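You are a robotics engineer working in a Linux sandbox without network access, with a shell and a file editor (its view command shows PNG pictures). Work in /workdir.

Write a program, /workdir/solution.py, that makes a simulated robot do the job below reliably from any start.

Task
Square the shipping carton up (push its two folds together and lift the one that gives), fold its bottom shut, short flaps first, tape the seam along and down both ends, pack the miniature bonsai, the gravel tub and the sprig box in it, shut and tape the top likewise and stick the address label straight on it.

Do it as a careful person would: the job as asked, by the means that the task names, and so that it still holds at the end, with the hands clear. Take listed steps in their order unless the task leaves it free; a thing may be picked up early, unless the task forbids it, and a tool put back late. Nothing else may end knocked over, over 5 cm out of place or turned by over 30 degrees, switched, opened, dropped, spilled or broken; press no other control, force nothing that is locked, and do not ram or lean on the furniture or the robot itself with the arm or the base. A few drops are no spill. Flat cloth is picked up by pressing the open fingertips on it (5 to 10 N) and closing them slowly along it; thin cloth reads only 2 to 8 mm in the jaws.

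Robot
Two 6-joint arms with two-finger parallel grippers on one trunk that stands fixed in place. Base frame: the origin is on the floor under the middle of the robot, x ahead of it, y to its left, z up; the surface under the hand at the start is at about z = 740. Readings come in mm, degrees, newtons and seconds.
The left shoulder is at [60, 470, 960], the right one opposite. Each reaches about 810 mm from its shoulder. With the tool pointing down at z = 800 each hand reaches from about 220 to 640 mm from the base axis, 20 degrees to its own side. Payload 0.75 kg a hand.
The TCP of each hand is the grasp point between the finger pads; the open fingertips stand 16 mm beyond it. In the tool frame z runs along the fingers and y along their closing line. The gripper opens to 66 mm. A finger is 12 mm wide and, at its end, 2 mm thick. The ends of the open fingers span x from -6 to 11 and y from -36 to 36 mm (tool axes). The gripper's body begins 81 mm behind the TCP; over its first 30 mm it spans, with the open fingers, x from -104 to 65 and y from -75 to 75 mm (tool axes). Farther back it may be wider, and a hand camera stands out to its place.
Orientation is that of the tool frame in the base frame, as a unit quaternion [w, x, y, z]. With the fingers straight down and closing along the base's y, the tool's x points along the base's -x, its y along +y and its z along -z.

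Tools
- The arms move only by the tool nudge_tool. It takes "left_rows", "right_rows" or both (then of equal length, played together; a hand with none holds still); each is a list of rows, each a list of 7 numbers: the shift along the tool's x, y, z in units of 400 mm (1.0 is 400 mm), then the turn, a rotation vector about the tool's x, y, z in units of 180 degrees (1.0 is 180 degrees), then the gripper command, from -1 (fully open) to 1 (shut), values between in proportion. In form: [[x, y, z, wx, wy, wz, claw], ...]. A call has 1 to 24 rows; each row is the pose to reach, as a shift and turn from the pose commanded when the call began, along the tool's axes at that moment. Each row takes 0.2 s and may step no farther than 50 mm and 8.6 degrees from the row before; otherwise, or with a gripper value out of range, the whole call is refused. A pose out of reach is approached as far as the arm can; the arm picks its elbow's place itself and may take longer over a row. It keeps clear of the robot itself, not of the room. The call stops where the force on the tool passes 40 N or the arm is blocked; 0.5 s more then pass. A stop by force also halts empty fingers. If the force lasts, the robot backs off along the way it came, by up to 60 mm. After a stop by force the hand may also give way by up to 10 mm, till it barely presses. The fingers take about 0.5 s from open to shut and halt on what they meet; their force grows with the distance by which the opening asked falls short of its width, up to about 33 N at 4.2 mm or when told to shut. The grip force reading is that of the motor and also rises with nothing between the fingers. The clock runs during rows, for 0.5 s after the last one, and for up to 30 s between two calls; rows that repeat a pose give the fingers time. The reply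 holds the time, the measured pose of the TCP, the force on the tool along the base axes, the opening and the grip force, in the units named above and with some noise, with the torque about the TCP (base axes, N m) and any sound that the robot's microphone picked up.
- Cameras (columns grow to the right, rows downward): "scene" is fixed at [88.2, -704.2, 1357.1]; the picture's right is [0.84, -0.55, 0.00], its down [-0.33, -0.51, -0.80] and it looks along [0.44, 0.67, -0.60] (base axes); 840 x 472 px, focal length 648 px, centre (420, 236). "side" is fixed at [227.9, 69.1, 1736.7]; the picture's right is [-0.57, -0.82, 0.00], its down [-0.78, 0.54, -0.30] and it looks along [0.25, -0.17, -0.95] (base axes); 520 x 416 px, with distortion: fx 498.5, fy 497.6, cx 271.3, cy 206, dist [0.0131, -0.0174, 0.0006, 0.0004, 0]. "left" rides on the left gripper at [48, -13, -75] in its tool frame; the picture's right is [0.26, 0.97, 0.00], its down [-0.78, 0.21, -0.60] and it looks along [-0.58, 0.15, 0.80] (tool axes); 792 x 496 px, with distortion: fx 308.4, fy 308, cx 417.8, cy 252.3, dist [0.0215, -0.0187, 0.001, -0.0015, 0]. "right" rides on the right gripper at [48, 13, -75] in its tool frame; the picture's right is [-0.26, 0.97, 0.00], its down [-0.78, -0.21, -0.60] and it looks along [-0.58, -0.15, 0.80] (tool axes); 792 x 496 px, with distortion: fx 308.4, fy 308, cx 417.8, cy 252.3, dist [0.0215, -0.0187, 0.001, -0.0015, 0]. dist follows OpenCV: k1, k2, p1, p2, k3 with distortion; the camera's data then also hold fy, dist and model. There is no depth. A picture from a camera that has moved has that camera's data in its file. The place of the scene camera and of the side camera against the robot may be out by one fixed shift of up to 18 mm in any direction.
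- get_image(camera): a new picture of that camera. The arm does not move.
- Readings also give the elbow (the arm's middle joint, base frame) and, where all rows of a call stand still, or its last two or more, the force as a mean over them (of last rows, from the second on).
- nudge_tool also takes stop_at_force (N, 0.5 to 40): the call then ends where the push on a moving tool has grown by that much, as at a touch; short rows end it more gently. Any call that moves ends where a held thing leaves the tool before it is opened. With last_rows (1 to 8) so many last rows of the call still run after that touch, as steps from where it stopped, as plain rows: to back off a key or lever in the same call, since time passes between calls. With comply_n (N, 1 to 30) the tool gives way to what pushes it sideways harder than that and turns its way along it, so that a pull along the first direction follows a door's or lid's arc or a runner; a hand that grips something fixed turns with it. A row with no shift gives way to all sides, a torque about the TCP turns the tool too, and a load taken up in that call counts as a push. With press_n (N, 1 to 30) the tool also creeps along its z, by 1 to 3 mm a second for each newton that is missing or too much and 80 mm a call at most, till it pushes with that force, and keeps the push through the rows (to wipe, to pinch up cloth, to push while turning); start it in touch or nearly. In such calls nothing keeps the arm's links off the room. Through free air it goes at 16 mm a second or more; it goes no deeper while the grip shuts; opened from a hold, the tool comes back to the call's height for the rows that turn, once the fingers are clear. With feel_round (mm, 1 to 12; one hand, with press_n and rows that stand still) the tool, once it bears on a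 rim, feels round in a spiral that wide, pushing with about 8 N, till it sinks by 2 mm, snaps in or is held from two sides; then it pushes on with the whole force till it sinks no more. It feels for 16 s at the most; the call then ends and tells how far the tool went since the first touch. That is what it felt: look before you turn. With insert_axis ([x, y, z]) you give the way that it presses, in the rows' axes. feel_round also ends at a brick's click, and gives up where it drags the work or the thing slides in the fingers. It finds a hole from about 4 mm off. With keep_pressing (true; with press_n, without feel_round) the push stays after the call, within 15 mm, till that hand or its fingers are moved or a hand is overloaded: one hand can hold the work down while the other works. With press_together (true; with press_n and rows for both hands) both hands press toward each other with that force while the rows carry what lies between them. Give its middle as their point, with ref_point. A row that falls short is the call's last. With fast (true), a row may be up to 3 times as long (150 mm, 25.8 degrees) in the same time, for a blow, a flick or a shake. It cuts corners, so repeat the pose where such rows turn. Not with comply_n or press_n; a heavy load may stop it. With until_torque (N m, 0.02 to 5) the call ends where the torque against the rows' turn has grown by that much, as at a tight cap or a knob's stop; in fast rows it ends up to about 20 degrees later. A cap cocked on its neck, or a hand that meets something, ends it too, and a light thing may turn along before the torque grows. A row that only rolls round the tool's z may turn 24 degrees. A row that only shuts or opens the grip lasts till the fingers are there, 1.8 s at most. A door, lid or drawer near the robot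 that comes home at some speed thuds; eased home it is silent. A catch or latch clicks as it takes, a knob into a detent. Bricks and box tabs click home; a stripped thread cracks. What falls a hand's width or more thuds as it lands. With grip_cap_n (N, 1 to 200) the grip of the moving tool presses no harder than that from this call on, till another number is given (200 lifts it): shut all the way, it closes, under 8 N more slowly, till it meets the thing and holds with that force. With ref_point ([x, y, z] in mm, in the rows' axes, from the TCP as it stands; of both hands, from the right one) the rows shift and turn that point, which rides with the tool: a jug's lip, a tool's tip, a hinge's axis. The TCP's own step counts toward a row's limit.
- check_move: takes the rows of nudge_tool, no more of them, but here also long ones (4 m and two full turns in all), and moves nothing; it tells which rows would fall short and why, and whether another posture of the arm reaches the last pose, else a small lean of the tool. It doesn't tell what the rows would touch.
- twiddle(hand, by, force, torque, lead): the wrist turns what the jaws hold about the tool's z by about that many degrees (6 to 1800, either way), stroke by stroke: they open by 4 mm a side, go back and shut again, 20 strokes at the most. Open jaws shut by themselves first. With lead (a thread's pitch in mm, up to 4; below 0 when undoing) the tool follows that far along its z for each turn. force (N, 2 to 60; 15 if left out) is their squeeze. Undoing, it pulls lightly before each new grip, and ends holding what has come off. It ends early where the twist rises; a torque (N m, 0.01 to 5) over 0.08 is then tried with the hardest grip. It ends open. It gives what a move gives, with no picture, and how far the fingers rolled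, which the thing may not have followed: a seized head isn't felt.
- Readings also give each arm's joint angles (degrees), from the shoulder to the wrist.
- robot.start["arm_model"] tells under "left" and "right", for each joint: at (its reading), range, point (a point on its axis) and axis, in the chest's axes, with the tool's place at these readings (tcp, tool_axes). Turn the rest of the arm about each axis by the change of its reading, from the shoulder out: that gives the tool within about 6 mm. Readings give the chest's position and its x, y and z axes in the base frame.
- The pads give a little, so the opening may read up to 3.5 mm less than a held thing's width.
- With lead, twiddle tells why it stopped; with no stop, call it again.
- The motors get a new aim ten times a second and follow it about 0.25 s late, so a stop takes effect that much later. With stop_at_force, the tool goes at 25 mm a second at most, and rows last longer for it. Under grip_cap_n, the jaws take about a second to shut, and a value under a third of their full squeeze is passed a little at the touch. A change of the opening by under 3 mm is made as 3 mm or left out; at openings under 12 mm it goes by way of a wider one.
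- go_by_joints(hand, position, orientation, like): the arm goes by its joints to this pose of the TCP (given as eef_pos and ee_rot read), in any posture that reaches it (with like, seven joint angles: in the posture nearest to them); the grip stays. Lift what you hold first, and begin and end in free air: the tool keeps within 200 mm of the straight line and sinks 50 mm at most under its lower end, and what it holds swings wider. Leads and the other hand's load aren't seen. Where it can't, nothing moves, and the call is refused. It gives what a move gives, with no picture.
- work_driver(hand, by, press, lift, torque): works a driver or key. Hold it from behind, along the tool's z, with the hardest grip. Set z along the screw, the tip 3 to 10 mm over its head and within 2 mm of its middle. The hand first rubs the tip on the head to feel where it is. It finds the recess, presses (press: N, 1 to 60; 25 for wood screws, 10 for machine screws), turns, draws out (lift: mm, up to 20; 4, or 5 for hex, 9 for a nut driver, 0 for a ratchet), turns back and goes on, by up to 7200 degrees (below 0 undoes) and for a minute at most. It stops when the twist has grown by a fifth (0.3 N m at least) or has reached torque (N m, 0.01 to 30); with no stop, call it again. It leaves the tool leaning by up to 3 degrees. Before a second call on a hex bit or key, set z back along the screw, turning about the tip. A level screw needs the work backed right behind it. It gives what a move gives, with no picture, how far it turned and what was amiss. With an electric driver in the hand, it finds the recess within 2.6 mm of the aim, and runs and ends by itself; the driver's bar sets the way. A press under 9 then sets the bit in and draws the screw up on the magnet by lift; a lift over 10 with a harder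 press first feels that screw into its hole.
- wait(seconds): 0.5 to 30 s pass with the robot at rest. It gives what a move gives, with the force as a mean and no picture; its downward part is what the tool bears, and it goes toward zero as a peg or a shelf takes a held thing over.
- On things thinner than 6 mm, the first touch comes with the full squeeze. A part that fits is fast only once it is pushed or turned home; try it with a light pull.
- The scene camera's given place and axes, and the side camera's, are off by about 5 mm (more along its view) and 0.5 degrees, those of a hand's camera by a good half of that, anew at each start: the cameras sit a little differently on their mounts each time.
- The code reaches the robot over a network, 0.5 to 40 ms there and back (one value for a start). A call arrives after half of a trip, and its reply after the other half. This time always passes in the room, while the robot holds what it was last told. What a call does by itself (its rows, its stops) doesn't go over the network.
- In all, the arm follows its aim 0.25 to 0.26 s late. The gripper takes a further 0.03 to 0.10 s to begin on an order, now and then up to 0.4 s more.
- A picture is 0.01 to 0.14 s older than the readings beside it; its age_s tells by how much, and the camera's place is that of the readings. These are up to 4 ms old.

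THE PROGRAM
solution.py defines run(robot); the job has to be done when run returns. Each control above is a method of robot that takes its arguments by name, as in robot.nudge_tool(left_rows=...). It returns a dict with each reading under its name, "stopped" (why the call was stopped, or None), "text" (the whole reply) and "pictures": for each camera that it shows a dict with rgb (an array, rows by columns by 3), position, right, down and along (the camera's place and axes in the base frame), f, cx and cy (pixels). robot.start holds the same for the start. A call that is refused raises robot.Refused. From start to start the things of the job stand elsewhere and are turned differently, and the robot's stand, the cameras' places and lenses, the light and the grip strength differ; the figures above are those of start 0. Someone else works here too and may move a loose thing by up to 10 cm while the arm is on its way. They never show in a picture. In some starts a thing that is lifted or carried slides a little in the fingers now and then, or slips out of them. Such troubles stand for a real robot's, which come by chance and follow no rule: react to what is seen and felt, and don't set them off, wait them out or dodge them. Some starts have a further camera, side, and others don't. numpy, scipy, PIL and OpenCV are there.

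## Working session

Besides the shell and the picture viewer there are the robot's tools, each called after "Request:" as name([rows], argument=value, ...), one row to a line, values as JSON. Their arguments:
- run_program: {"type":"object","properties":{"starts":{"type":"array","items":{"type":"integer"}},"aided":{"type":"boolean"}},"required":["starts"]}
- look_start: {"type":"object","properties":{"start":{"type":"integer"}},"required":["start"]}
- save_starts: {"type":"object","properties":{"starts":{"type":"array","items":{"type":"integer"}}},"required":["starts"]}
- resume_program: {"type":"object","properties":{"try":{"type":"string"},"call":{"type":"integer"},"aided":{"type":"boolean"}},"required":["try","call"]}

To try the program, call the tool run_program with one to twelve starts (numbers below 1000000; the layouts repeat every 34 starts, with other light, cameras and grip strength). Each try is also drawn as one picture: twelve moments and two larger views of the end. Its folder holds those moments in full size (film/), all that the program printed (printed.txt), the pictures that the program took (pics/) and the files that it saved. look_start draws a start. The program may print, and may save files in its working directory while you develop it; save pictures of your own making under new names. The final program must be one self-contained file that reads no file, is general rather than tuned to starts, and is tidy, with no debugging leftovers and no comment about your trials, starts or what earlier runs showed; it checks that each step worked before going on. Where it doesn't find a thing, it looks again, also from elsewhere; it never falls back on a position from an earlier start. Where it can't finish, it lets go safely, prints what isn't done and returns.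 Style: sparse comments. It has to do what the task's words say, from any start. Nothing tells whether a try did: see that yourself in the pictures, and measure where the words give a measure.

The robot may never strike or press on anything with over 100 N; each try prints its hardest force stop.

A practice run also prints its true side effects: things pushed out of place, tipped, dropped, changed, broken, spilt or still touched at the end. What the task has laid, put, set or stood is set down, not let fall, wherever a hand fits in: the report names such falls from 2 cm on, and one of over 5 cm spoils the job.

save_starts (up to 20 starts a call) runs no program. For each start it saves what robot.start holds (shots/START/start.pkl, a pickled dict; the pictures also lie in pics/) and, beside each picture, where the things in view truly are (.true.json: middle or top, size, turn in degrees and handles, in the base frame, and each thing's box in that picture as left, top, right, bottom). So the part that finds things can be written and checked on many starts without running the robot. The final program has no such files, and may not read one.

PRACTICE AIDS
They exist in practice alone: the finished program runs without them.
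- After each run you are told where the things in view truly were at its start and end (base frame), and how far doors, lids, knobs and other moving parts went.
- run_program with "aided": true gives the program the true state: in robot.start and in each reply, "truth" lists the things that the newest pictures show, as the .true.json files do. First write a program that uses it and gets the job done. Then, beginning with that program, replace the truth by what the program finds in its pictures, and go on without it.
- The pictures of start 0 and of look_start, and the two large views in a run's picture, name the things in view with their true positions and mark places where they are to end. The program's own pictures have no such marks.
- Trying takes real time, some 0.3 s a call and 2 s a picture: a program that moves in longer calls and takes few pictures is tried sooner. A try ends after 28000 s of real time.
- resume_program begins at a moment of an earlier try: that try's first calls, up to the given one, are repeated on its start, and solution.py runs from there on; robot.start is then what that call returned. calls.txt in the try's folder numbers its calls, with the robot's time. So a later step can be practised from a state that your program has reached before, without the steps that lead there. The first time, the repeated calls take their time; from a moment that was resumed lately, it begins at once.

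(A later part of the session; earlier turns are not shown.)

View /workdir/tmp/m.png

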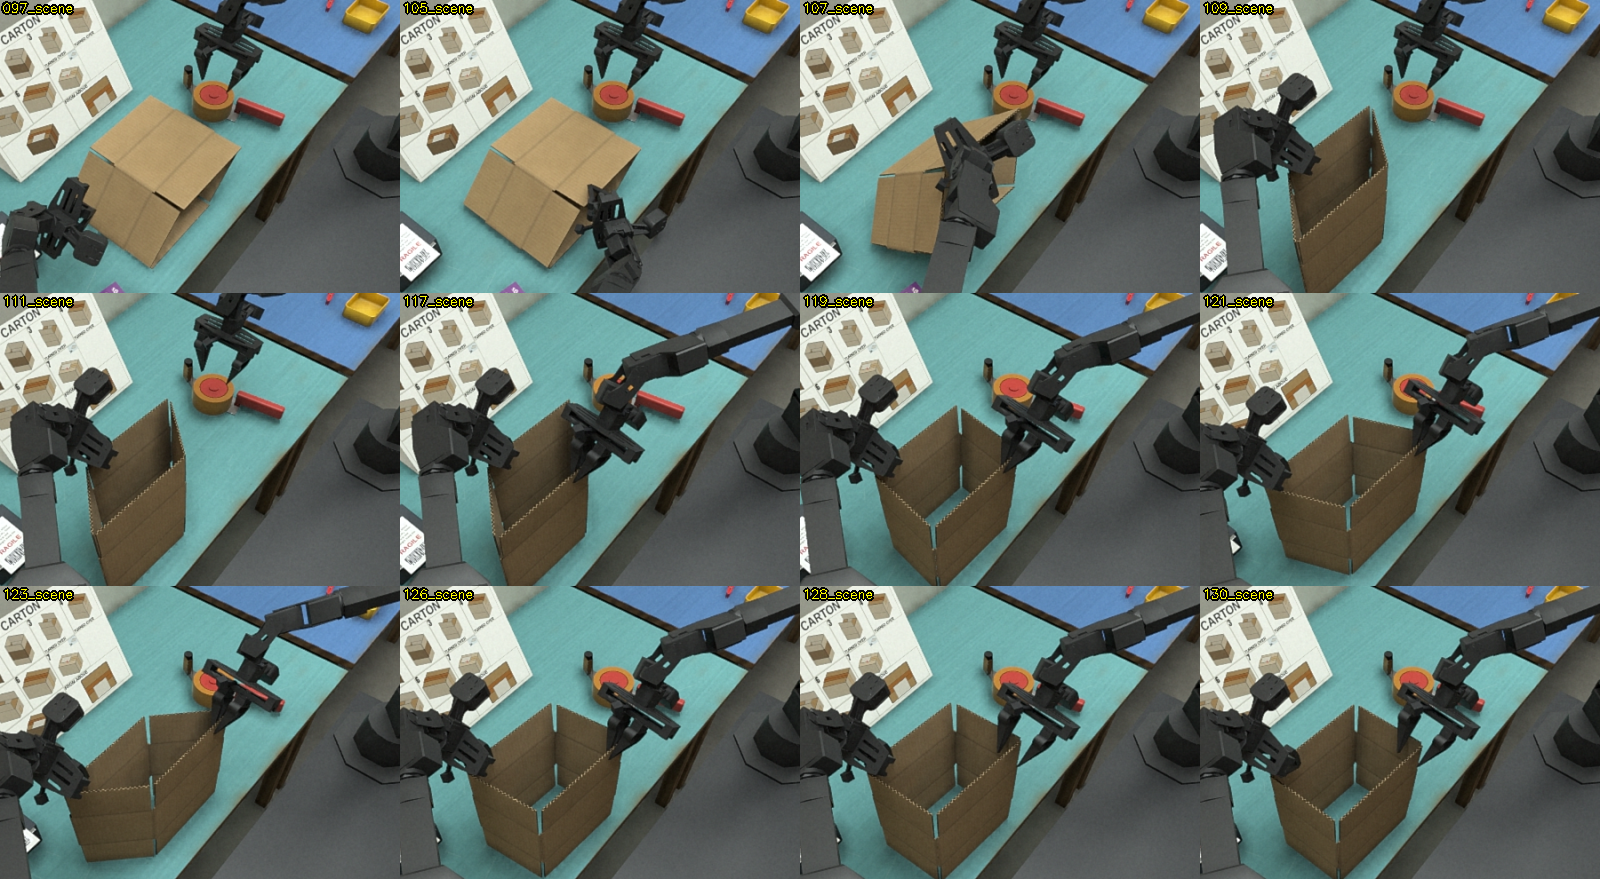

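```bash
cd /workdir && ls dev && cat mk
```

```text
aid.py
base.py
dry.py
kin.py
rig.py
rig_old.py
x_cal.py
x_fr.py
x_gun.py
x_gun2.py
x_hull.py
x_ko.py
x_pen.py
x_sq.py
x_sq2.py
x_t.py
x_up.py
#!/usr/bin/env python3
import sys,glob,pickle,base64,subprocess,os
os.chdir('/workdir'); f,*a=sys.argv[1:]; st=''; off=base=0
if len(a)>1:
    d=glob.glob(f'runs/{a[0]}*')[0]; off=int(a[1]); L=pickle.load(open(d+'/log.pkl','rb'))
    base=len([l for l in open(d+'/calls.txt') if l.strip()])-len([l for l in L if l[0] not in('note','start')])
    try: st=base64.b64encode(pickle.load(open(d+'/state.pkl','rb'))[1][off]).decode()
    except Exception as e: print('no snapshot',repr(e)[:50])
open('solution.py','w').write(f'STATE={st!r}; OFFSET={off}; BASE={base}\n'+''.join(open(x).read() for x in['dev/base.py','dev/rig.py','dev/aid.py']+f.split('+')))
o=subprocess.run(['python3','dev/dry.py']+a,capture_output=True,text=True); t=o.stderr.split('\n')
print('\n'.join([l for l in t if 'near trunk' in l][:2]+[l for l in t if l and 'near trunk' not in l][-6:]+[o.stdout.strip()]))
```

```bash
cd /workdir && cat dev/base.py dev/rig.py dev/aid.py
```

```text
import numpy as np, cv2, pickle
from scipy.spatial.transform import Rotation as Rot
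SIDE={'left':-1,'right':1}
HANDS=('left','right')
TOOL=np.array([[0,0,1.],[0,1,0],[-1,0,0]])
QLO=np.array([-175,-104,2,-175,-105,-175.]); QHI=np.array([175,70,178,175,126,175.])
def rx(a): c,s=np.cos(a),np.sin(a); return np.array([[1,0,0],[0,c,-s],[0,s,c]])
def ry(a): c,s=np.cos(a),np.sin(a); return np.array([[c,0,s],[0,1,0],[-s,0,c]])
def rz(a): c,s=np.cos(a),np.sin(a); return np.array([[c,-s,0],[s,c,0],[0,0,1]])
def q2R(q): return Rot.from_quat([q[1],q[2],q[3],q[0]]).as_matrix()
def R2q(R): q=Rot.from_matrix(R).as_quat(); return [float(q[3]),float(q[0]),float(q[1]),float(q[2])]
def rv(R): return Rot.from_matrix(R).as_rotvec()
def ex(w): return Rot.from_rotvec(w).as_matrix()
def unit(v): v=np.array(v,float); return v/np.linalg.norm(v)
def frame(z,y):
    z=unit(z); y=np.array(y,float); y=unit(y-z*(y@z))
    return np.stack([np.cross(y,z),y,z],1)
def chain(h,q):
    s=SIDE[h]; q=np.radians(q)
    S=np.array([60,-470.*s,960]); R1=rz(s*q[0]); R2=R1@ry(q[1]); E=S+R2@[60,0,300]
    R3=R2@ry(q[2]-np.pi/2); W=E+R3@[300,0,0]; R4=R3@rx(s*q[3]); R5=R4@ry(q[4]); R6=R5@rx(s*q[5])
    T=W+R6@[199.6,0,0]
    return T,R6@TOOL,np.array([S,S,E,W,W,W]),np.array([s*R1[:,2],R2[:,1],R3[:,1],s*R4[:,0],R5[:,1],s*R6[:,0]])
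def fk(h,q): return chain(h,q)[:2]
def ik(h,p,R,near=None):
    s=SIDE[h]; R6=R@TOOL.T; W=p-R6[:,0]*199.6-[60,-470.*s,960]
    a=np.arctan2(W[1],W[0]); r=np.hypot(W[0],W[1]); d=np.hypot(r,W[2]); U=np.hypot(60,300)
    if d>U+300-1 or d<60: return None
    up=np.arctan2(r,W[2])-np.arccos((U*U+d*d-9e4)/(2*U*d)); q2=up-np.arctan2(60,300)
    pitch=np.arctan2(-(W[2]-U*np.cos(up)),r-U*np.sin(up))
    M=(rz(a)@ry(pitch)).T@R6; best=None
    for sg in(1,-1):
        q5=sg*np.arccos(np.clip(M[0,0],-1,1)); q4=np.arctan2(sg*M[1,0],-sg*M[2,0]); q6=np.arctan2(sg*M[0,1],sg*M[0,2])
        q=np.degrees([s*a,q2,pitch-q2+np.pi/2,s*q4,q5,s*q6])
        if near is None: return q
        q[[3,5]]+=360*np.round((np.asarray(near)[[3,5]]-q[[3,5]])/360)
        if best is None or np.abs(q-near).sum()<np.abs(best-near).sum(): best=q
    return best
def margin(q): return -99 if q is None else min((q-QLO).min(),(QHI-q).min())
def q6(r,h): q=r[h+'_joint angles']; return np.array(q[:2]+q[3:],float)
def jac(h,q):
    T,R,P,A=chain(h,q); return np.vstack([np.cross(A,T-P).T/1000,A.T])
class Log:
    def __init__(s,robot): s.r=robot; s.start=robot.start; s.Refused=robot.Refused; s.log=[('start',{},robot.start)]
    def __getattr__(s,n):
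        def f(**kw):
            r=getattr(s.r,n)(**kw); s.log.append((n,kw,r)); return r
        return f
    def note(s,**kw): s.log.append(('note',kw,{}))
    def save(s):
        out=[]
        for n,kw,r in s.log:
            r=dict(r); r['pictures']={c:dict(p,rgb=cv2.imencode('.jpg',p['rgb'],[1,96])[1]) for c,p in r.get('pictures',{}).items()}; out.append((n,kw,r))
        pickle.dump(out,open('log.pkl','wb'))
def load(d):
    L=pickle.load(open(d+'/log.pkl','rb'))
    for n,kw,r in L:
        for p in r['pictures'].values(): p['rgb']=cv2.imdecode(p['rgb'],1)
    return L
class Cam:
    def __init__(s,pic):
        s.rgb=pic['rgb']; s.p=np.array(pic['position'],float)
        U,_,V=np.linalg.svd(np.array([pic['right'],pic['down'],pic['along']],float).T); s.R=U@V
        s.f=np.array([pic['f'],pic.get('fy',pic['f'])]); s.c=np.array([pic['cx'],pic['cy']])-0.5
        s.k=np.array(pic.get('dist',[0]*5),float); s.h,s.w=s.rgb.shape[:2]
    def warp(s,x,y):
        r2=np.minimum(x*x+y*y,3.2); k=s.k; a=1+r2*(k[0]+r2*(k[1]+r2*k[4]))
        return x*a+2*k[2]*x*y+k[3]*(r2+2*x*x),y*a+k[2]*(r2+2*y*y)+2*k[3]*x*y
    def px(s,P):
        X=(np.asarray(P,float)-s.p)@s.R; z=np.maximum(X[...,2],1.)
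        x,y=s.warp(np.clip(X[...,0]/z,-4,4),np.clip(X[...,1]/z,-4,4))
        return np.stack([x,y],-1)*s.f+s.c
    def ray(s,uv):
        d=(np.asarray(uv,float)-s.c)/s.f; x,y=d[...,0].copy(),d[...,1].copy()
        for _ in range(12):
            a,b=s.warp(x,y); x+=d[...,0]-a; y+=d[...,1]-b
        return np.stack([x,y,np.ones_like(x)],-1)@s.R.T
    def at(s,uv,z):
        d=s.ray(uv); return s.p+d*((z-s.p[2])/d[...,2])[...,None]
def truecam(pic,rd,h,dq,mount=(0,0,0,0,0,0)):
    c=Cam(pic); q=q6(rd,h); a,A=fk(h,q); b,B=fk(h,q+dq); m=np.array(mount,float)
    b=b+B@m[:3]; B=B@ex(np.radians(m[3:]))
    c.p=b+B@A.T@(c.p-a); c.R=B@A.T@c.R; return c
def rect(cam,o,u,v,ur,vr,s=2.):
    U,V=np.meshgrid(np.arange(ur[0],ur[1],1/s),np.arange(vr[1],vr[0],-1/s))
    uv=cam.px(np.array(o)+U[...,None]*u+V[...,None]*v).astype(np.float32)
    return cv2.remap(cam.rgb,uv[...,0],uv[...,1],cv2.INTER_CUBIC)
def grid(im,ur,vr,s,d=20):
    im=np.ascontiguousarray(im[...,::-1]); o=im.copy()
    for x in range(int(np.ceil(ur[0]/d))*d,int(ur[1]),d):
        cv2.line(o,(int((x-ur[0])*s),0),(int((x-ur[0])*s),9999),(255,255,255)); 
    for y in range(int(np.ceil(vr[0]/d))*d,int(vr[1]),d):
        cv2.line(o,(0,int((vr[1]-y)*s)),(9999,int((vr[1]-y)*s)),(255,255,255))
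    im=cv2.addWeighted(im,.7,o,.3,0)
    for x in range(int(np.ceil(ur[0]/d))*d,int(ur[1]),d): cv2.putText(im,str(x),(int((x-ur[0])*s)+1,10),0,.35,(0,255,255))
    for y in range(int(np.ceil(vr[0]/d))*d,int(vr[1]),d): cv2.putText(im,str(y),(0,int((vr[1]-y)*s)-2),0,.35,(0,255,255))
    return im
def hull(h,p,R,gap=66.):
    g=gap/2; P=[(x*a,y*b,z) for a in(-1,1) for b in(-1,1) for x,y,z in((6,g+2,16),(25,g+25,-48),(32,75,-75),(32,75,-95),(30,30,-130),(30,35,-200))]
    P+=[(x,y,z) for x in(-110,-70) for y in(-25,25) for z in(-97,-130)]+[(65,13*SIDE[h]+y,z) for y in(-22,22) for z in(-70,-100)]
    return np.array(P,float)@R.T+p
def trunk_gap(h,p,R,gap=66.):
    P=hull(h,p,R,gap); return np.maximum(P[:,0]-174,P[:,2]-846).min()
TABLE=740.
UP=np.array([0,0,1.])
STIFF=np.array([72,160,136,100,60,20.])
def grip_value(mm): return float(np.clip(1-mm/33.,-1,1))
def gravity(h,q):
    T,R,P,A=chain(h,q); S,E,W=P[0],P[2],P[3]; t=np.zeros(6)
    for m,c,n in((.8,S+.68*(E-S),2),(.75,E+.6*(W-E),3),(.95,W+.5*(T-W),6)):
        t[:n]+=(np.cross(c-P[:n],[0,0,-9.81*m/1000])*A[:n]).sum(1)
    return t
def slack(h,q):
    G=gravity(h,q)
    return G*[0,.135,.15,.3,.15,0],np.array([.21,.2+.05*abs(G[1]),.42,.1,.1,.22])
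class Rig:
    def __init__(s,robot):
        s.r=robot; s.last=robot.start
        s.dq={h:np.zeros(6) for h in HANDS}
        s.cmd={h:s.read(h) for h in HANDS}
        s.bias={h:np.zeros(6) for h in HANDS}; s.way={h:np.zeros(6) for h in HANDS}
        s.push={h:np.zeros(3) for h in HANDS}; s.goal={}
        s.gap={h:(66. if s.last[h+'_opening']>60 else s.last[h+'_opening']) if s.last[h+'_grasp_force']<8 else 0. for h in HANDS}
    def read(s,h): return np.array(s.last[h+'_eef_pos'],float),q2R(s.last[h+'_ee_rot'])
    def q(s,h):
        q=q6(s.last,h); p,R=s.read(h); a,A=fk(h,q); J=jac(h,q); J[:3]*=5
        return q+s.dq[h]+np.degrees(np.linalg.solve(J.T@J+.01*np.eye(6),J.T@np.r_[(p-a)/200,rv(R@A.T)]))
    def pose(s,h): return fk(h,s.q(h))
    def aim(s,h): return s.goal.get(h) or s.pose(h)
    def force(s,h): return np.array(s.last[h+'_force'],float)
    def joints(s,h,path):
        q=s.q(h); out=[]
        for p,R,*_ in path:
            q=ik(h,np.array(p,float),R,q)
            if q is None or margin(q-s.dq[h])<0 or abs(q[4])<8: raise ValueError(f'{h} hand cannot reach {np.round(p)} {q}')
            out.append(q)
        return out
    def play(s,paths,**kw):
        n=max(len(v) for v in paths.values()); nom={}
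        for h,v in paths.items():
            v=v+[v[-1]]*(n-len(v)); at=s.q(h); nom[h]=[]; s.goal[h]=v[-1][:2]
            for q,(_,_,g) in zip(s.joints(h,v),v):
                sag,rub=slack(h,q); go=np.abs(q-at)>.06
                s.way[h]=np.where(go,np.sign(q-at),s.way[h]*.7); at=np.where(go,q,at)
                c=q-s.dq[h]-sag+rub*s.way[h]+s.bias[h]+np.degrees(jac(h,q)[:3].T@s.push[h]/STIFF)
                nom[h].append(fk(h,np.clip(c,QLO+.3,QHI-.3))+(g,))
        rows={h:[] for h in paths}; prev={h:s.cmd[h] for h in paths}
        for k in range(n):
            m=max(max(np.linalg.norm(nom[h][k][0]-prev[h][0])/49,np.linalg.norm(rv(prev[h][1].T@nom[h][k][1]))/np.radians(8.4)) for h in paths)
            m=max(1,int(np.ceil(m)))
            for h in paths:
                p,R,g=nom[h][k]; p0,R0=prev[h]; w=rv(R0.T@R)
                rows[h]+=[(p0+(p-p0)*j/m,R0@ex(w*j/m),g) for j in range(1,m+1)]; prev[h]=(p,R)
        n=len(next(iter(rows.values()))); per=int(np.ceil(n/np.ceil(n/24)))
        for i in range(0,n,per):
            args={}
            for h in paths:
                p0,R0=s.cmd[h]; args[h+'_rows']=[]
                for p,R,g in rows[h][i:i+per]:
                    if g is not None: s.gap[h]=g
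                    args[h+'_rows'].append([float(v) for v in(*(R0.T@(p-p0)/400),*(rv(R0.T@R)/np.pi),grip_value(s.gap[h]))])
                s.cmd[h]=(p,R)
            s.last=s.r.nudge_tool(**args,**kw)
            why=s.last['stopped'] or next((l for l in s.last['text'].split('\n') if 'out of reach' in l),None)
            if why:
                print('  !',why)
                for h in HANDS:
                    if h in paths or h in why: s.cmd[h]=s.read(h); s.goal.pop(h,0); s.bias[h][:]=0; s.push[h]=np.zeros(3)
                return why
    def line(s,h,p,R=None,g=None,step=40.,start=None,n=None):
        p0,R0=start or s.aim(h); R=R0 if R is None else R; p=np.array(p,float); w=rv(R0.T@R)
        n=n or int(max(1,np.ceil(np.linalg.norm(p-p0)/step),np.ceil(np.degrees(np.linalg.norm(w))/7)))
        return [(p0+(p-p0)*k/n,R0@ex(w*k/n),g) for k in range(1,n+1)]
    def jline(s,h,p,R,g=None,like=None):
        q0=s.q(h); q1=ik(h,np.array(p,float),R,like)
        if q1 is None: raise ValueError(f'{h} hand cannot reach {np.round(p)}')
        q1[[3,5]]=(q1[[3,5]]+180)%360-180
        ts=np.linspace(0,1,60); P=[fk(h,q0+(q1-q0)*t) for t in ts]
        c=np.r_[0,np.cumsum([max(np.linalg.norm(b[0]-a[0])/42,np.linalg.norm(rv(a[1].T@b[1]))/np.radians(7.3),np.abs(q1-q0).max()/59/12) for a,b in zip(P,P[1:])])]
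        n=max(1,int(np.ceil(c[-1]))); s.bias[h][:]=0
        return [fk(h,q0+(q1-q0)*t)+(g,) for t in np.interp(np.arange(1,n+1)/n*c[-1],c,ts)]
    def move(s,h,p,R=None,g=None,step=40.,**kw): return s.play({h:s.line(h,p,R,g,step)},**kw)
    def jmove(s,h,p,R,g=None,like=None): return s.play({h:s.jline(h,p,R,g,like)})
    def miss(s,h): return s.pose(h)[0]-s.aim(h)[0]
    def learn(s,h,gain=.85,most=1.5):
        e=ik(h,*s.aim(h),s.q(h))-s.q(h); s.bias[h]=np.clip(s.bias[h]+gain*e,-most,most)
    def settle(s,*hands,tol=1.,tries=4,most=1.5):
        for _ in range(tries):
            off=[h for h in hands if np.linalg.norm(s.miss(h))>tol]
            if not off: return True
            for h in off: s.learn(h,most=most)
            if s.play({h:[s.aim(h)+(None,)] for h in off}): return False
    def anchor(s,h):
        q=s.q(h); c=q-s.dq[h]-slack(h,q)[0]; p,R=fk(h,c); s.goal[h]=s.pose(h)
        s.last=s.r.go_by_joints(hand=h,position=[float(x) for x in p],orientation=R2q(R),like=[float(x) for x in(c[0],c[1],0,*c[2:])]); s.cmd[h]=(p,R)
    def grip(s,h,g,n=3,**kw): return s.play({h:[s.aim(h)+(g,)]*n},**kw)
    def wait(s,t): s.last=s.r.wait(seconds=t)
    def look(s,name):
        r=s.r.get_image(camera=name); s.seen=r; return Cam(r['pictures'][name])
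np.set_printoptions(suppress=True,linewidth=170,precision=1)
DQ={7:{'left':[.57,-.08,.19,-1.95,.07,-.21],'right':[-1.09,.26,.15,4.09,-1.73,1.7]},1:{'left':[.08,.22,-.36,-.13,.24,3.56],'right':[-.11,-.09,.37,.55,-.93,.25]}}
def truth(b):
    T={}
    for n,kw,r in b.r.log[::-1]:
        if 'truth' in r: return {t['name'].replace('shipping carton ','').replace('shipping ',''):t for t in r['truth']}
def show(b,tag,hands=HANDS,more=()):
    T=truth(b); o=f'{tag} #{len([l for l in b.r.log if l[0] not in("note","start")])}'
    for h in hands: o+=f' {h[0]}:{b.pose(h)[0].round()} e{(b.pose(h)[0]-b.aim(h)[0]).round()} F{b.force(h).round()} o{b.last[h+"_opening"]:.0f}'
    ang=' '.join(''.join(w[0] if w!='back' else 'k' for w in n.split()[:2])+'%d'%T[n]['now'] for n in sorted(T) if 'now' in T[n] and (abs(T[n]['now'])>=1))
    c=T.get('carton'); o+=' | '+ang+(f" C{np.array(c['centre']).astype(int)} y{c['yaw']:.0f} t{c['tilt']}" if c else '')
    for m in more:
        if m in T: o+=f" {m}{np.array(T[m]['centre']).astype(int)} y{T[m].get('yaw')} t{T[m].get('tilt')}"
    x={k:str(v)[:70] for k,v in b.last.items() if k=="stopped" and v or 'sound' in k or 'hear' in k}
    print(o,x or '')
SNAP={}
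def ncall(b): return OFFSET+len([l for l in b.r.log if l[0] not in("note","start")])
def snap(b): SNAP[ncall(b)]=pickle.dumps({k:v for k,v in b.__dict__.items() if k not in('r','last','seen')})
def run(robot):
    import sys,traceback,base64
    old=sys.stdout; sys.stdout=open('out.txt','w')
    robot=Log(robot); b=Rig(robot)
    if STATE: b.__dict__.update(pickle.loads(base64.b64decode(STATE)))
    try: main(b)
    except Exception: print(traceback.format_exc(limit=-3))
    finally: robot.save(); snap(b); pickle.dump((OFFSET,SNAP),open('state.pkl','wb')); sys.stdout.close(); sys.stdout=old
def tilt(head,down):
    a=np.radians(down); return unit(head)*np.cos(a)-UP*np.sin(a)
def best(h,p,z,y):
    c=[frame(z,y),frame(z,-np.array(y))]
    return max(c,key=lambda R:-999 if ik(h,p,R) is None else -abs(ik(h,p,R)[5]))
def camlook(h,eye,target,roll=0.,axis=(-.3,0,.95)):
    ax=unit([axis[0],axis[1]-.1*SIDE[h],axis[2]]); d=unit(np.array(target,float)-eye); bestv=None
    A=frame(ax,[0,1,0])
    for a in range(0,360,15):
        R=frame(d,np.cross(d,[.3,.2,1]))@rz(np.radians(a))@A.T; p=eye-R@[48,13*SIDE[h],-75]; q=ik(h,p,R)
        if q is None or q[4]<15 or abs(q[3])>150: continue
        sc=-abs(q[5]-roll)-max(0,40-q[2])*5
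        if bestv is None or sc>bestv[0]: bestv=(sc,p,R)
    return bestv[1:]
def ang(b):
    T=truth(b); return ' '.join(''.join(w[0] if w!='back' else 'k' for w in n.split()[:2])+'%.1f'%T[n]['now'] for n in sorted(T) if 'now' in T[n] and abs(T[n]['now'])>=.1 and n!='back wall')
def S(b,tag,cam=None,hands=HANDS):
    if cam: b.look(cam)
    snap(b); T=truth(b); o=f'{tag} #{ncall(b)}'
    I=lambda x:','.join('%d'%round(v) for v in x)
    for h in hands: o+=f' {h[0]}:{I(b.pose(h)[0])} e{I(b.miss(h))} F{I(b.force(h))}'
    c=T.get('carton'); print(o,'|',ang(b),f"C{I(c['centre'])} y{c['yaw']:.0f} t{c['tilt']}" if c else '',{k:str(v)[:70] for k,v in b.last.items() if k=="stopped" and v or 'sound' in k or 'hear' in k} or '')
def lowtip(R,gap): return R[:,2]*16-np.sign(R[2,1])*R[:,1]*(gap/2+2)
def cframe(b):
    t=truth(b)['carton']; a=np.radians(t['yaw']); d=np.array([np.cos(a),np.sin(a),0]); return np.array([*t['centre'][:2],TABLE]),d,np.cross(UP,d)
def path_margin(h,path,dq=0):
    q=ik(h,*path[0][:2]); m=99
    for p,R,*_ in path:
        q=ik(h,np.array(p,float),R,q) if q is not None else None
        if q is None: return -99
        m=min(m,margin(q-dq),abs(q[4])-12,trunk_gap(h,p,R))
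    return m
def rolls(h,pts,z,y):
    return max([frame(z,y),frame(z,-np.array(y))],key=lambda R:path_margin(h,[(p,R) for p in pts]))
def tipz(b,h,gap=66): p,R=b.pose(h); return (p+lowtip(R,gap))[2]
def begin(b,s=7):
    b.dq={h:np.array(v) for h,v in DQ[s].items()}
    for h in HANDS: b.anchor(h)
def tube(b):
    T=truth(b); t=T['carton']; a=np.radians(t['yaw']); d=np.array([np.cos(a),np.sin(a),0])
    th=[T[n]['now'] if n!='back wall' else 180-T[n]['now'] for n in('left wall','right wall','back wall') if n in T]
    return np.array(t['centre'],float),d,np.cross(UP,d),th[0]
def pick_roll(h,make):
    return max((make(1),make(-1)),key=lambda P:path_margin(h,P))
```

```bash
cd /workdir; cat dev/x_sq.py dev/x_sq2.py dev/x_up.py dev/dry.py; cat mo last; cat runs/043*/out.txt
```

```text
def corner(R,gap,v):
    return lowtip(R,gap)+R[:,0]*6*np.sign(R[:,0]@v)
def main(b):
    begin(b); c,d,v=cframe(b)
    zl=tilt(v+d*1.0,33); pl=c+d*0-v*142; RL=rolls('left',[pl+UP*40,pl+UP*140],zl,UP); tl=corner(RL,66,v)
    zr=tilt(-d+v*.3,31); pr=c+d*274-v*112; RR=rolls('right',[pr+UP*40,pr+UP*140],zr,UP); tr=lowtip(RR,66)
    b.play({'left':b.jline('left',pl-tl+UP*90,RL,66),'right':b.jline('right',pr-tr+UP*90,RR,66)})
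    b.play({'left':b.line('left',pl-tl+UP*10),'right':b.line('right',pr-tr+UP*10)}); b.settle(*HANDS)
    b.play({'left':b.line('left',pl-tl-UP*8,step=5),'right':b.line('right',pr-tr-UP*8,step=5)}); S(b,'table')
    z={h:tipz(b,h)-TABLE for h in HANDS}; print(z); pl=pl+UP*z['left']-tl; pr=pr+UP*z['right']-tr
    b.play({'left':b.line('left',pl+UP*6,step=5)}); b.settle('left',tol=.7)
    b.move('left',pl+UP*6+v*19,step=4); S(b,'in','left'); print(tipz(b,'left')-TABLE-z['left'])
    b.move('left',pl-UP*2+v*20,step=3); S(b,'pin','left'); print(tipz(b,'left')-TABLE-z['left'])
    b.move('right',pr-UP*2,step=4); b.move('right',pr-UP*2-d*24,step=4); S(b,'under','right'); print(tipz(b,'right')-TABLE-z['right'])
    for t in (4,8,12,16,20):
        a=np.radians(t); b.move('right',pr-d*(24+min(t,12)*.8+142*(1-np.cos(a)))+UP*138*np.sin(a),step=4); S(b,f't{t}','left')
    b.move('left',pl+UP*7+v*16,step=3); b.move('left',pl+UP*7-v*15,step=5); S(b,'lout','left')
    b.move('right',pr+UP*8-d*24,step=5); b.move('right',pr+UP*8+d*5,step=5); S(b,'rout','left'); b.wait(10); S(b,'wait','scene')
def fold(c,d,t): a=np.radians(t); return c+d*(110+150*np.cos(a))+UP*(3.5+150*np.sin(a))
def main(b):
    b.look('scene'); c,d,v=cframe(b); pr,RR=b.aim('right'); pl,RL=b.aim('left')
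    for k in (1,2):
        b.move('right',pr+UP*9*k-d*4*k,step=4); S(b,'more','left')
    b.move('right',pr-UP*22+d*4,step=6)
    b.play({'left':b.line('left',pl+UP*9,step=5)+b.line('left',pl+UP*12-v*25,start=(pl+UP*9,RL),step=9)})
    b.move('right',pr-UP*30+d*40,step=8); S(b,'free','scene'); c,d,v=cframe(b)
    b.play({h:b.line(h,b.aim(h)[0]+UP*110) for h in HANDS})
    zl=tilt(d,41); pl=c-d*122+UP*1-zl*16; RL=frame(zl,UP); RL=RL if RL[:,0]@v>0 else frame(zl,-UP)
    zr=tilt(-d,80); pr=c+d*285+UP*5-zr*16; RR=rolls('right',[pr],zr,v)
    if RR[:,0]@d>0: RR=frame(zr,-RR[:,1])
    b.play({'left':b.jline('left',pl+UP*80,RL,0),'right':b.jline('right',pr+UP*80,RR,66)})
    b.play({'left':b.line('left',pl),'right':b.line('right',pr)}); b.settle(*HANDS); S(b,'set','scene')
    pl=pl+d*12; b.move('left',pl,step=6)
    def at(t,over): return fold(c,d,t)+d*(8-over)-UP*min(17,150*np.sin(np.radians(t))-3)-zr*16
    b.move('right',at(7,0),step=6); S(b,'touch','scene')
    for t,o in ((8,8),(10,14),(15,16),(25,14),(45,10),(70,8),(90,6),(100,6)):
        b.push['left']=d*min(o,10)*.6
        b.play({'right':b.line('right',at(t,o),step=8),'left':[b.aim('left')+(None,)]}); S(b,f't{t}','scene')
    b.push['left']=np.zeros(3)
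    b.play({'right':b.line('right',at(100,-60),step=10),'left':b.line('left',pl-d*20)}); S(b,'rel','scene')
def fold(c,d,t): a=np.radians(t); return c+d*(110+150*np.cos(a))+UP*(3.5+150*np.sin(a))
def main(b):
    b.look('scene'); c,d,v=cframe(b); pr,RR=b.aim('right'); pl,RL=b.aim('left'); b.push['left']=np.zeros(3); b.wait(4)
    f0=fold(c,d,98); P=[]
    for t in range(93,39,-5):
        M=ex(-v*np.radians(24*np.clip((75-t)/30,0,1))*np.sign(np.cross(v,UP)@-d)); P.append((fold(c,d,t)+d*(98-t)*.3+M@(pr-f0),M@RR,None))
    b.play({'right':P,'left':[(pl,RL,None)]})
    b.play({'right':b.line('right',b.aim('right')[0]+d*40+UP*90),'left':b.line('left',pl-d*20+UP*150)}); S(b,'free','scene')
    c,d,v,th=tube(b); th=th if th<70 else 46; c[2]=TABLE; a=np.radians(th); u=150*np.cos(a); mid=c+d*u/2+UP*(3.5+75*np.sin(a))
    z=tilt(v+d*.75,8); g=c+d*(u-62)-v*120+UP*(12+150*np.sin(a)); end=np.array([385,-5,740+132.])
    def make(s):
        R=frame(z,UP*s); P=[(g-z*42,R,46),(g,R,46)]
        for t in np.linspace(0,1,14)[1:]:
            f=t*np.pi/2; M=ex(-d*f); m=mid+(end-mid)*t; m[2]=TABLE+132*np.sin(f)+(mid[2]-TABLE)*np.cos(f)+min(t*30,8)
            P.append((m+M@(g-mid),M@R,0))
        return P
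    P=pick_roll('left',make); print(th,path_margin('left',P),P[-1][0])
    b.jmove('left',P[0][0]+UP*50,P[0][1],46); b.move('left',P[0][0]); b.settle('left'); b.move('left',g,step=15); b.grip('left',0,4); S(b,'pinch','scene')
    b.play({'left':P[2:8]}); S(b,'half','scene'); b.play({'left':P[8:]}); S(b,'up','scene')
    b.move('left',P[-1][0]-UP*7); S(b,'down','scene')
    c,d,v,th=tube(b); z=tilt(-d,55); g=c+d*72; g[2]=TABLE+264-14
    if c[2]<800: g=end+d*20-v*54+UP*118; th=46
    R=rolls('right',[g,g-z*60],z,v); b.jmove('right',g-z*70,R,44); b.settle('right'); b.move('right',g,step=15); b.grip('right',0,4); S(b,'both','scene')
    pl,RL=b.aim('left'); e=lambda t:150*(d*np.cos(np.radians(t))+v*np.sin(np.radians(t)))
    def to(t0,t1): b.play({h:[(p+s*(e(t)-e(th)),Q,None) for t in np.linspace(t0,t1,7)[1:]] for h,p,Q,s in(('left',pl,RL,.4),('right',g,R,-.6))}); S(b,f't{t1}','scene')
    to(th,90); to(90,120); to(120,148); b.wait(3); to(148,100)
    b.grip('right',44); S(b,'rel','scene'); b.grip('left',44); S(b,'rel','scene')
# kinematic mock: python3 dev/dry.py [start] [run call]
import sys,pickle,json,glob,os,numpy as np
sys.path.insert(0,'/workdir'); exec(open('/workdir/dev/base.py').read())
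S=sys.argv[1] if len(sys.argv)>1 else '7'
import solution
class Mock:
    class Refused(Exception): pass
    def __init__(s):
        if len(sys.argv)>2:
            L=[l for l in load(glob.glob(f'/workdir/runs/{sys.argv[1]}*')[0]) if l[0]!='note']; k=int(sys.argv[2])-solution.BASE; st=dict(L[0][2]); 
            for l in L[:k+1]:
                pics=dict(st['pictures'],**l[2]['pictures']); st.update(l[2]); st['pictures']=pics
            s.start=st
        else:
            s.start=pickle.load(open(f'/workdir/shots/{S}/start.pkl','rb')); T={}
            for f in glob.glob(f'/workdir/shots/{S}/pics/*.true.json'):
                for t in json.load(open(f))['things']: T[t['name']]=t
            s.start['truth']=list(T.values())
        s.st=dict(s.start,stopped=None,text=''); s.n=0
    def out(s): s.n+=1; return dict(s.st,pictures={})
    def nudge_tool(s,**kw):
        for h in HANDS:
            rows=kw.get(h+'_rows')
            if not rows: continue
            assert len(rows)<=24
            p0,R0=np.array(s.st[h+'_eef_pos']),q2R(s.st[h+'_ee_rot']); q=q6(s.st,h)
            for r in rows:
                p,R=p0+R0@np.array(r[:3])*400,R0@ex(np.array(r[3:6])*np.pi); q=ik(h,p,R,q)
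                assert q is not None and margin(q)>=0,(h,p,q)
                if trunk_gap(h,p,R)<0: print('near trunk',h,p.round(),round(trunk_gap(h,p,R)),file=sys.stderr)
            s.st[h+'_eef_pos']=list(p); s.st[h+'_ee_rot']=R2q(R); s.st[h+'_joint angles']=[q[0],q[1],0,*q[2:]]; s.st[h+'_opening']=33*(1-r[6])
        return s.out()
    def get_image(s,camera): return dict(s.out(),pictures={camera:s.start['pictures'].get(camera) or list(s.start['pictures'].values())[0]})
    def go_by_joints(s,hand,position,orientation,like=None):
        q=ik(hand,np.array(position),q2R(orientation),None if like is None else np.array(like[:2]+like[3:])); s.st[hand+'_eef_pos']=position; s.st[hand+'_ee_rot']=orientation; s.st[hand+'_joint angles']=[q[0],q[1],0,*q[2:]]; return s.out()
    def wait(s,seconds): return s.out()
    def check_move(s,**kw): return s.out()
import solution; os.chdir('/workdir/tmp'); m=Mock(); solution.run(m)
t=open('out.txt').read(); i=t.find('Traceback'); print('dry ok, calls',m.n) if i<0 else print(t[max(0,i-200):i]+'\n'.join(l for l in t[i:].split('\n') if '~~' not in l and '^^' not in l))
#!/usr/bin/env python3
# mo PATTERN[,PATTERN] [cols] [tilewidth] [crop x0,y0,x1,y1 | -] [slice a:b:c] [run offset or name]
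import sys,glob,cv2,numpy as np,os
a=sys.argv[1:]+[None]*6; cv2.imwrite("/workdir/tmp/m.png",np.zeros((8,8,3),np.uint8))
runs=sorted(glob.glob('/workdir/runs/*'))
d=runs[-1] if not a[5] else (runs[-int(a[5])] if a[5].isdigit() else '/workdir/runs/'+a[5])
fs=sorted(set(f for p in a[0].split(',') for f in (glob.glob(f'{d}/film/*.png') if p=='film' else glob.glob(f'{d}/{p[1:]}*.*g') if p[0]=='@' else glob.glob(f'{d}/pics/*{p}*.png'))))
if a[4] and a[4]!='-': fs=fs[slice(*[int(x) if x else None for x in a[4].split(':')])]
cols=int(a[1] or 4); W=int(a[2] or 400); o=[]
for f in fs:
    im=cv2.imread(f)
    if a[3] and a[3]!='-': x0,y0,x1,y1=map(int,a[3].split(',')); im=im[y0:y1,x0:x1]
    im=cv2.resize(im,(W,int(W*im.shape[0]/im.shape[1])),interpolation=cv2.INTER_AREA if W<im.shape[1] else cv2.INTER_CUBIC)
    cv2.putText(im,os.path.basename(f)[:-4],(2,12),0,.42,(0,0,0),3); cv2.putText(im,os.path.basename(f)[:-4],(2,12),0,.42,(0,255,255),1); o.append(im)
H=max(i.shape[0] for i in o); o=[np.pad(i,((0,H-i.shape[0]),(0,0),(0,0))) for i in o]
while len(o)%cols and len(o)>cols: o.append(o[0]*0)
im=np.vstack([np.hstack(o[i:i+cols]) for i in range(0,len(o),cols)]); cv2.imwrite('/workdir/tmp/m.png',im); print(d,len(fs),im.shape)
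#!/bin/bash
d=$(ls -d /workdir/runs/* | tail -${1:-1} | head -1); echo $d; grep -v '^ *$' $d/out.txt | cut -c1-${2:-220}
free #80 l:446,75,896 e0,0,-5 F0,0,-3 r:452,-346,931 e1,-1,-3 F0,0,-3 | kb-1.2 lt-0.1 lw47.9 rb1.3 rt0.1 rw47.9 C453,-71,742 y-90 t0 
47.9 10.102293529586376 [ 449.1    6.7 1000. ]
pinch #87 l:333,-110,865 e0,-1,1 F0,0,0 r:453,-346,934 e2,-1,1 F1,1,-1 | kb-3.9 fb0.3 lw46.6 rb1.2 rt0.1 rw46.6 C453,-64,748 y-91 t3 
half #89 l:378,-55,1005 e3,1,-3 F0,1,-3 r:453,-346,934 e2,-1,1 F1,1,-1 | kb-3.1 fb0.3 lw47.6 rb1.2 rt0.1 rw47.6 C386,-3,838 y-93 t44 
up #91 l:451,10,995 e2,3,-5 F-8,6,-3 r:453,-346,934 e2,-1,1 F1,0,-1 | kb-2.4 fb0.3 lt-0.1 lw51.9 rb1.2 rw51.9 C324,53,881 y-94 t93 
down #93 l:454,10,993 e4,3,0 F6,-3,8 r:453,-346,934 e2,-1,1 F1,1,-1 | kb-1.9 fb0.3 lt-0.1 lw51.9 rb1.2 rw51.9 C324,51,881 y-94 t95 
both #98 l:451,9,993 e2,2,0 F2,0,4 r:322,-22,992 e3,-1,2 F0,-1,0 | kb-2.8 kt-0.1 fb-4.4 ft1.4 lw52.7 rb1.4 rt0.1 rw52.7 C321,50,880 y-95 t94 
t90 #100 l:459,38,993 e-5,-5,0 F7,-8,3 r:294,-74,991 e-2,1,1 F2,4,1 | kb-3.8 kt0.6 fb-2.8 ft1.4 lw86.4 rb1.4 rt0.1 rw86.4 C294,-2,878 y-94 t93 
t120 #102 l:456,68,993 e-3,-5,0 F7,-6,2 r:301,-119,991 e-4,1,1 F4,5,0 | kb-3.6 kt0.5 fb-2.5 lt-0.1 lw115.1 rb1.0 rt0.1 rw115.1 C300,-47,877 y-94 t92 
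t148 #104 l:439,90,993 e-1,-6,0 F7,-9,2 r:323,-147,991 e-10,7,1 F-4,3,1 | kb-2.7 kt0.4 fb-2.3 lt-0.1 lw135.0 rb-2.7 rt0.1 rw135.0 C317,-75,877 y-91 t93 
t100 #107 l:461,54,994 e-3,1,1 F-7,5,0 r:295,-91,991 e-1,-1,1 F-2,-3,0 | kb-3.7 kt1.5 fb-2.2 ft1.4 lw99.9 rb-1.5 rt0.1 rw99.9 C295,-18,878 y-95 t92 
rel #109 l:462,54,994 e-2,1,1 F-7,4,-1 r:294,-90,992 e-2,0,2 F-2,-1,0 | kb-3.6 kt1.8 fb-1.3 ft1.4 lw95.9 rb-1.8 rt0.1 rw95.9 C295,-9,879 y-95 t93 
rel #111 l:462,54,991 e-3,1,-2 F-7,4,-2 r:294,-90,992 e-2,0,2 F-2,-1,0 | kb-1.4 kt1.6 fb-1.3 lt-0.1 lw94.4 rb-1.4 rt0.1 rw94.4 C294,-7,871 y-94 t90 
```

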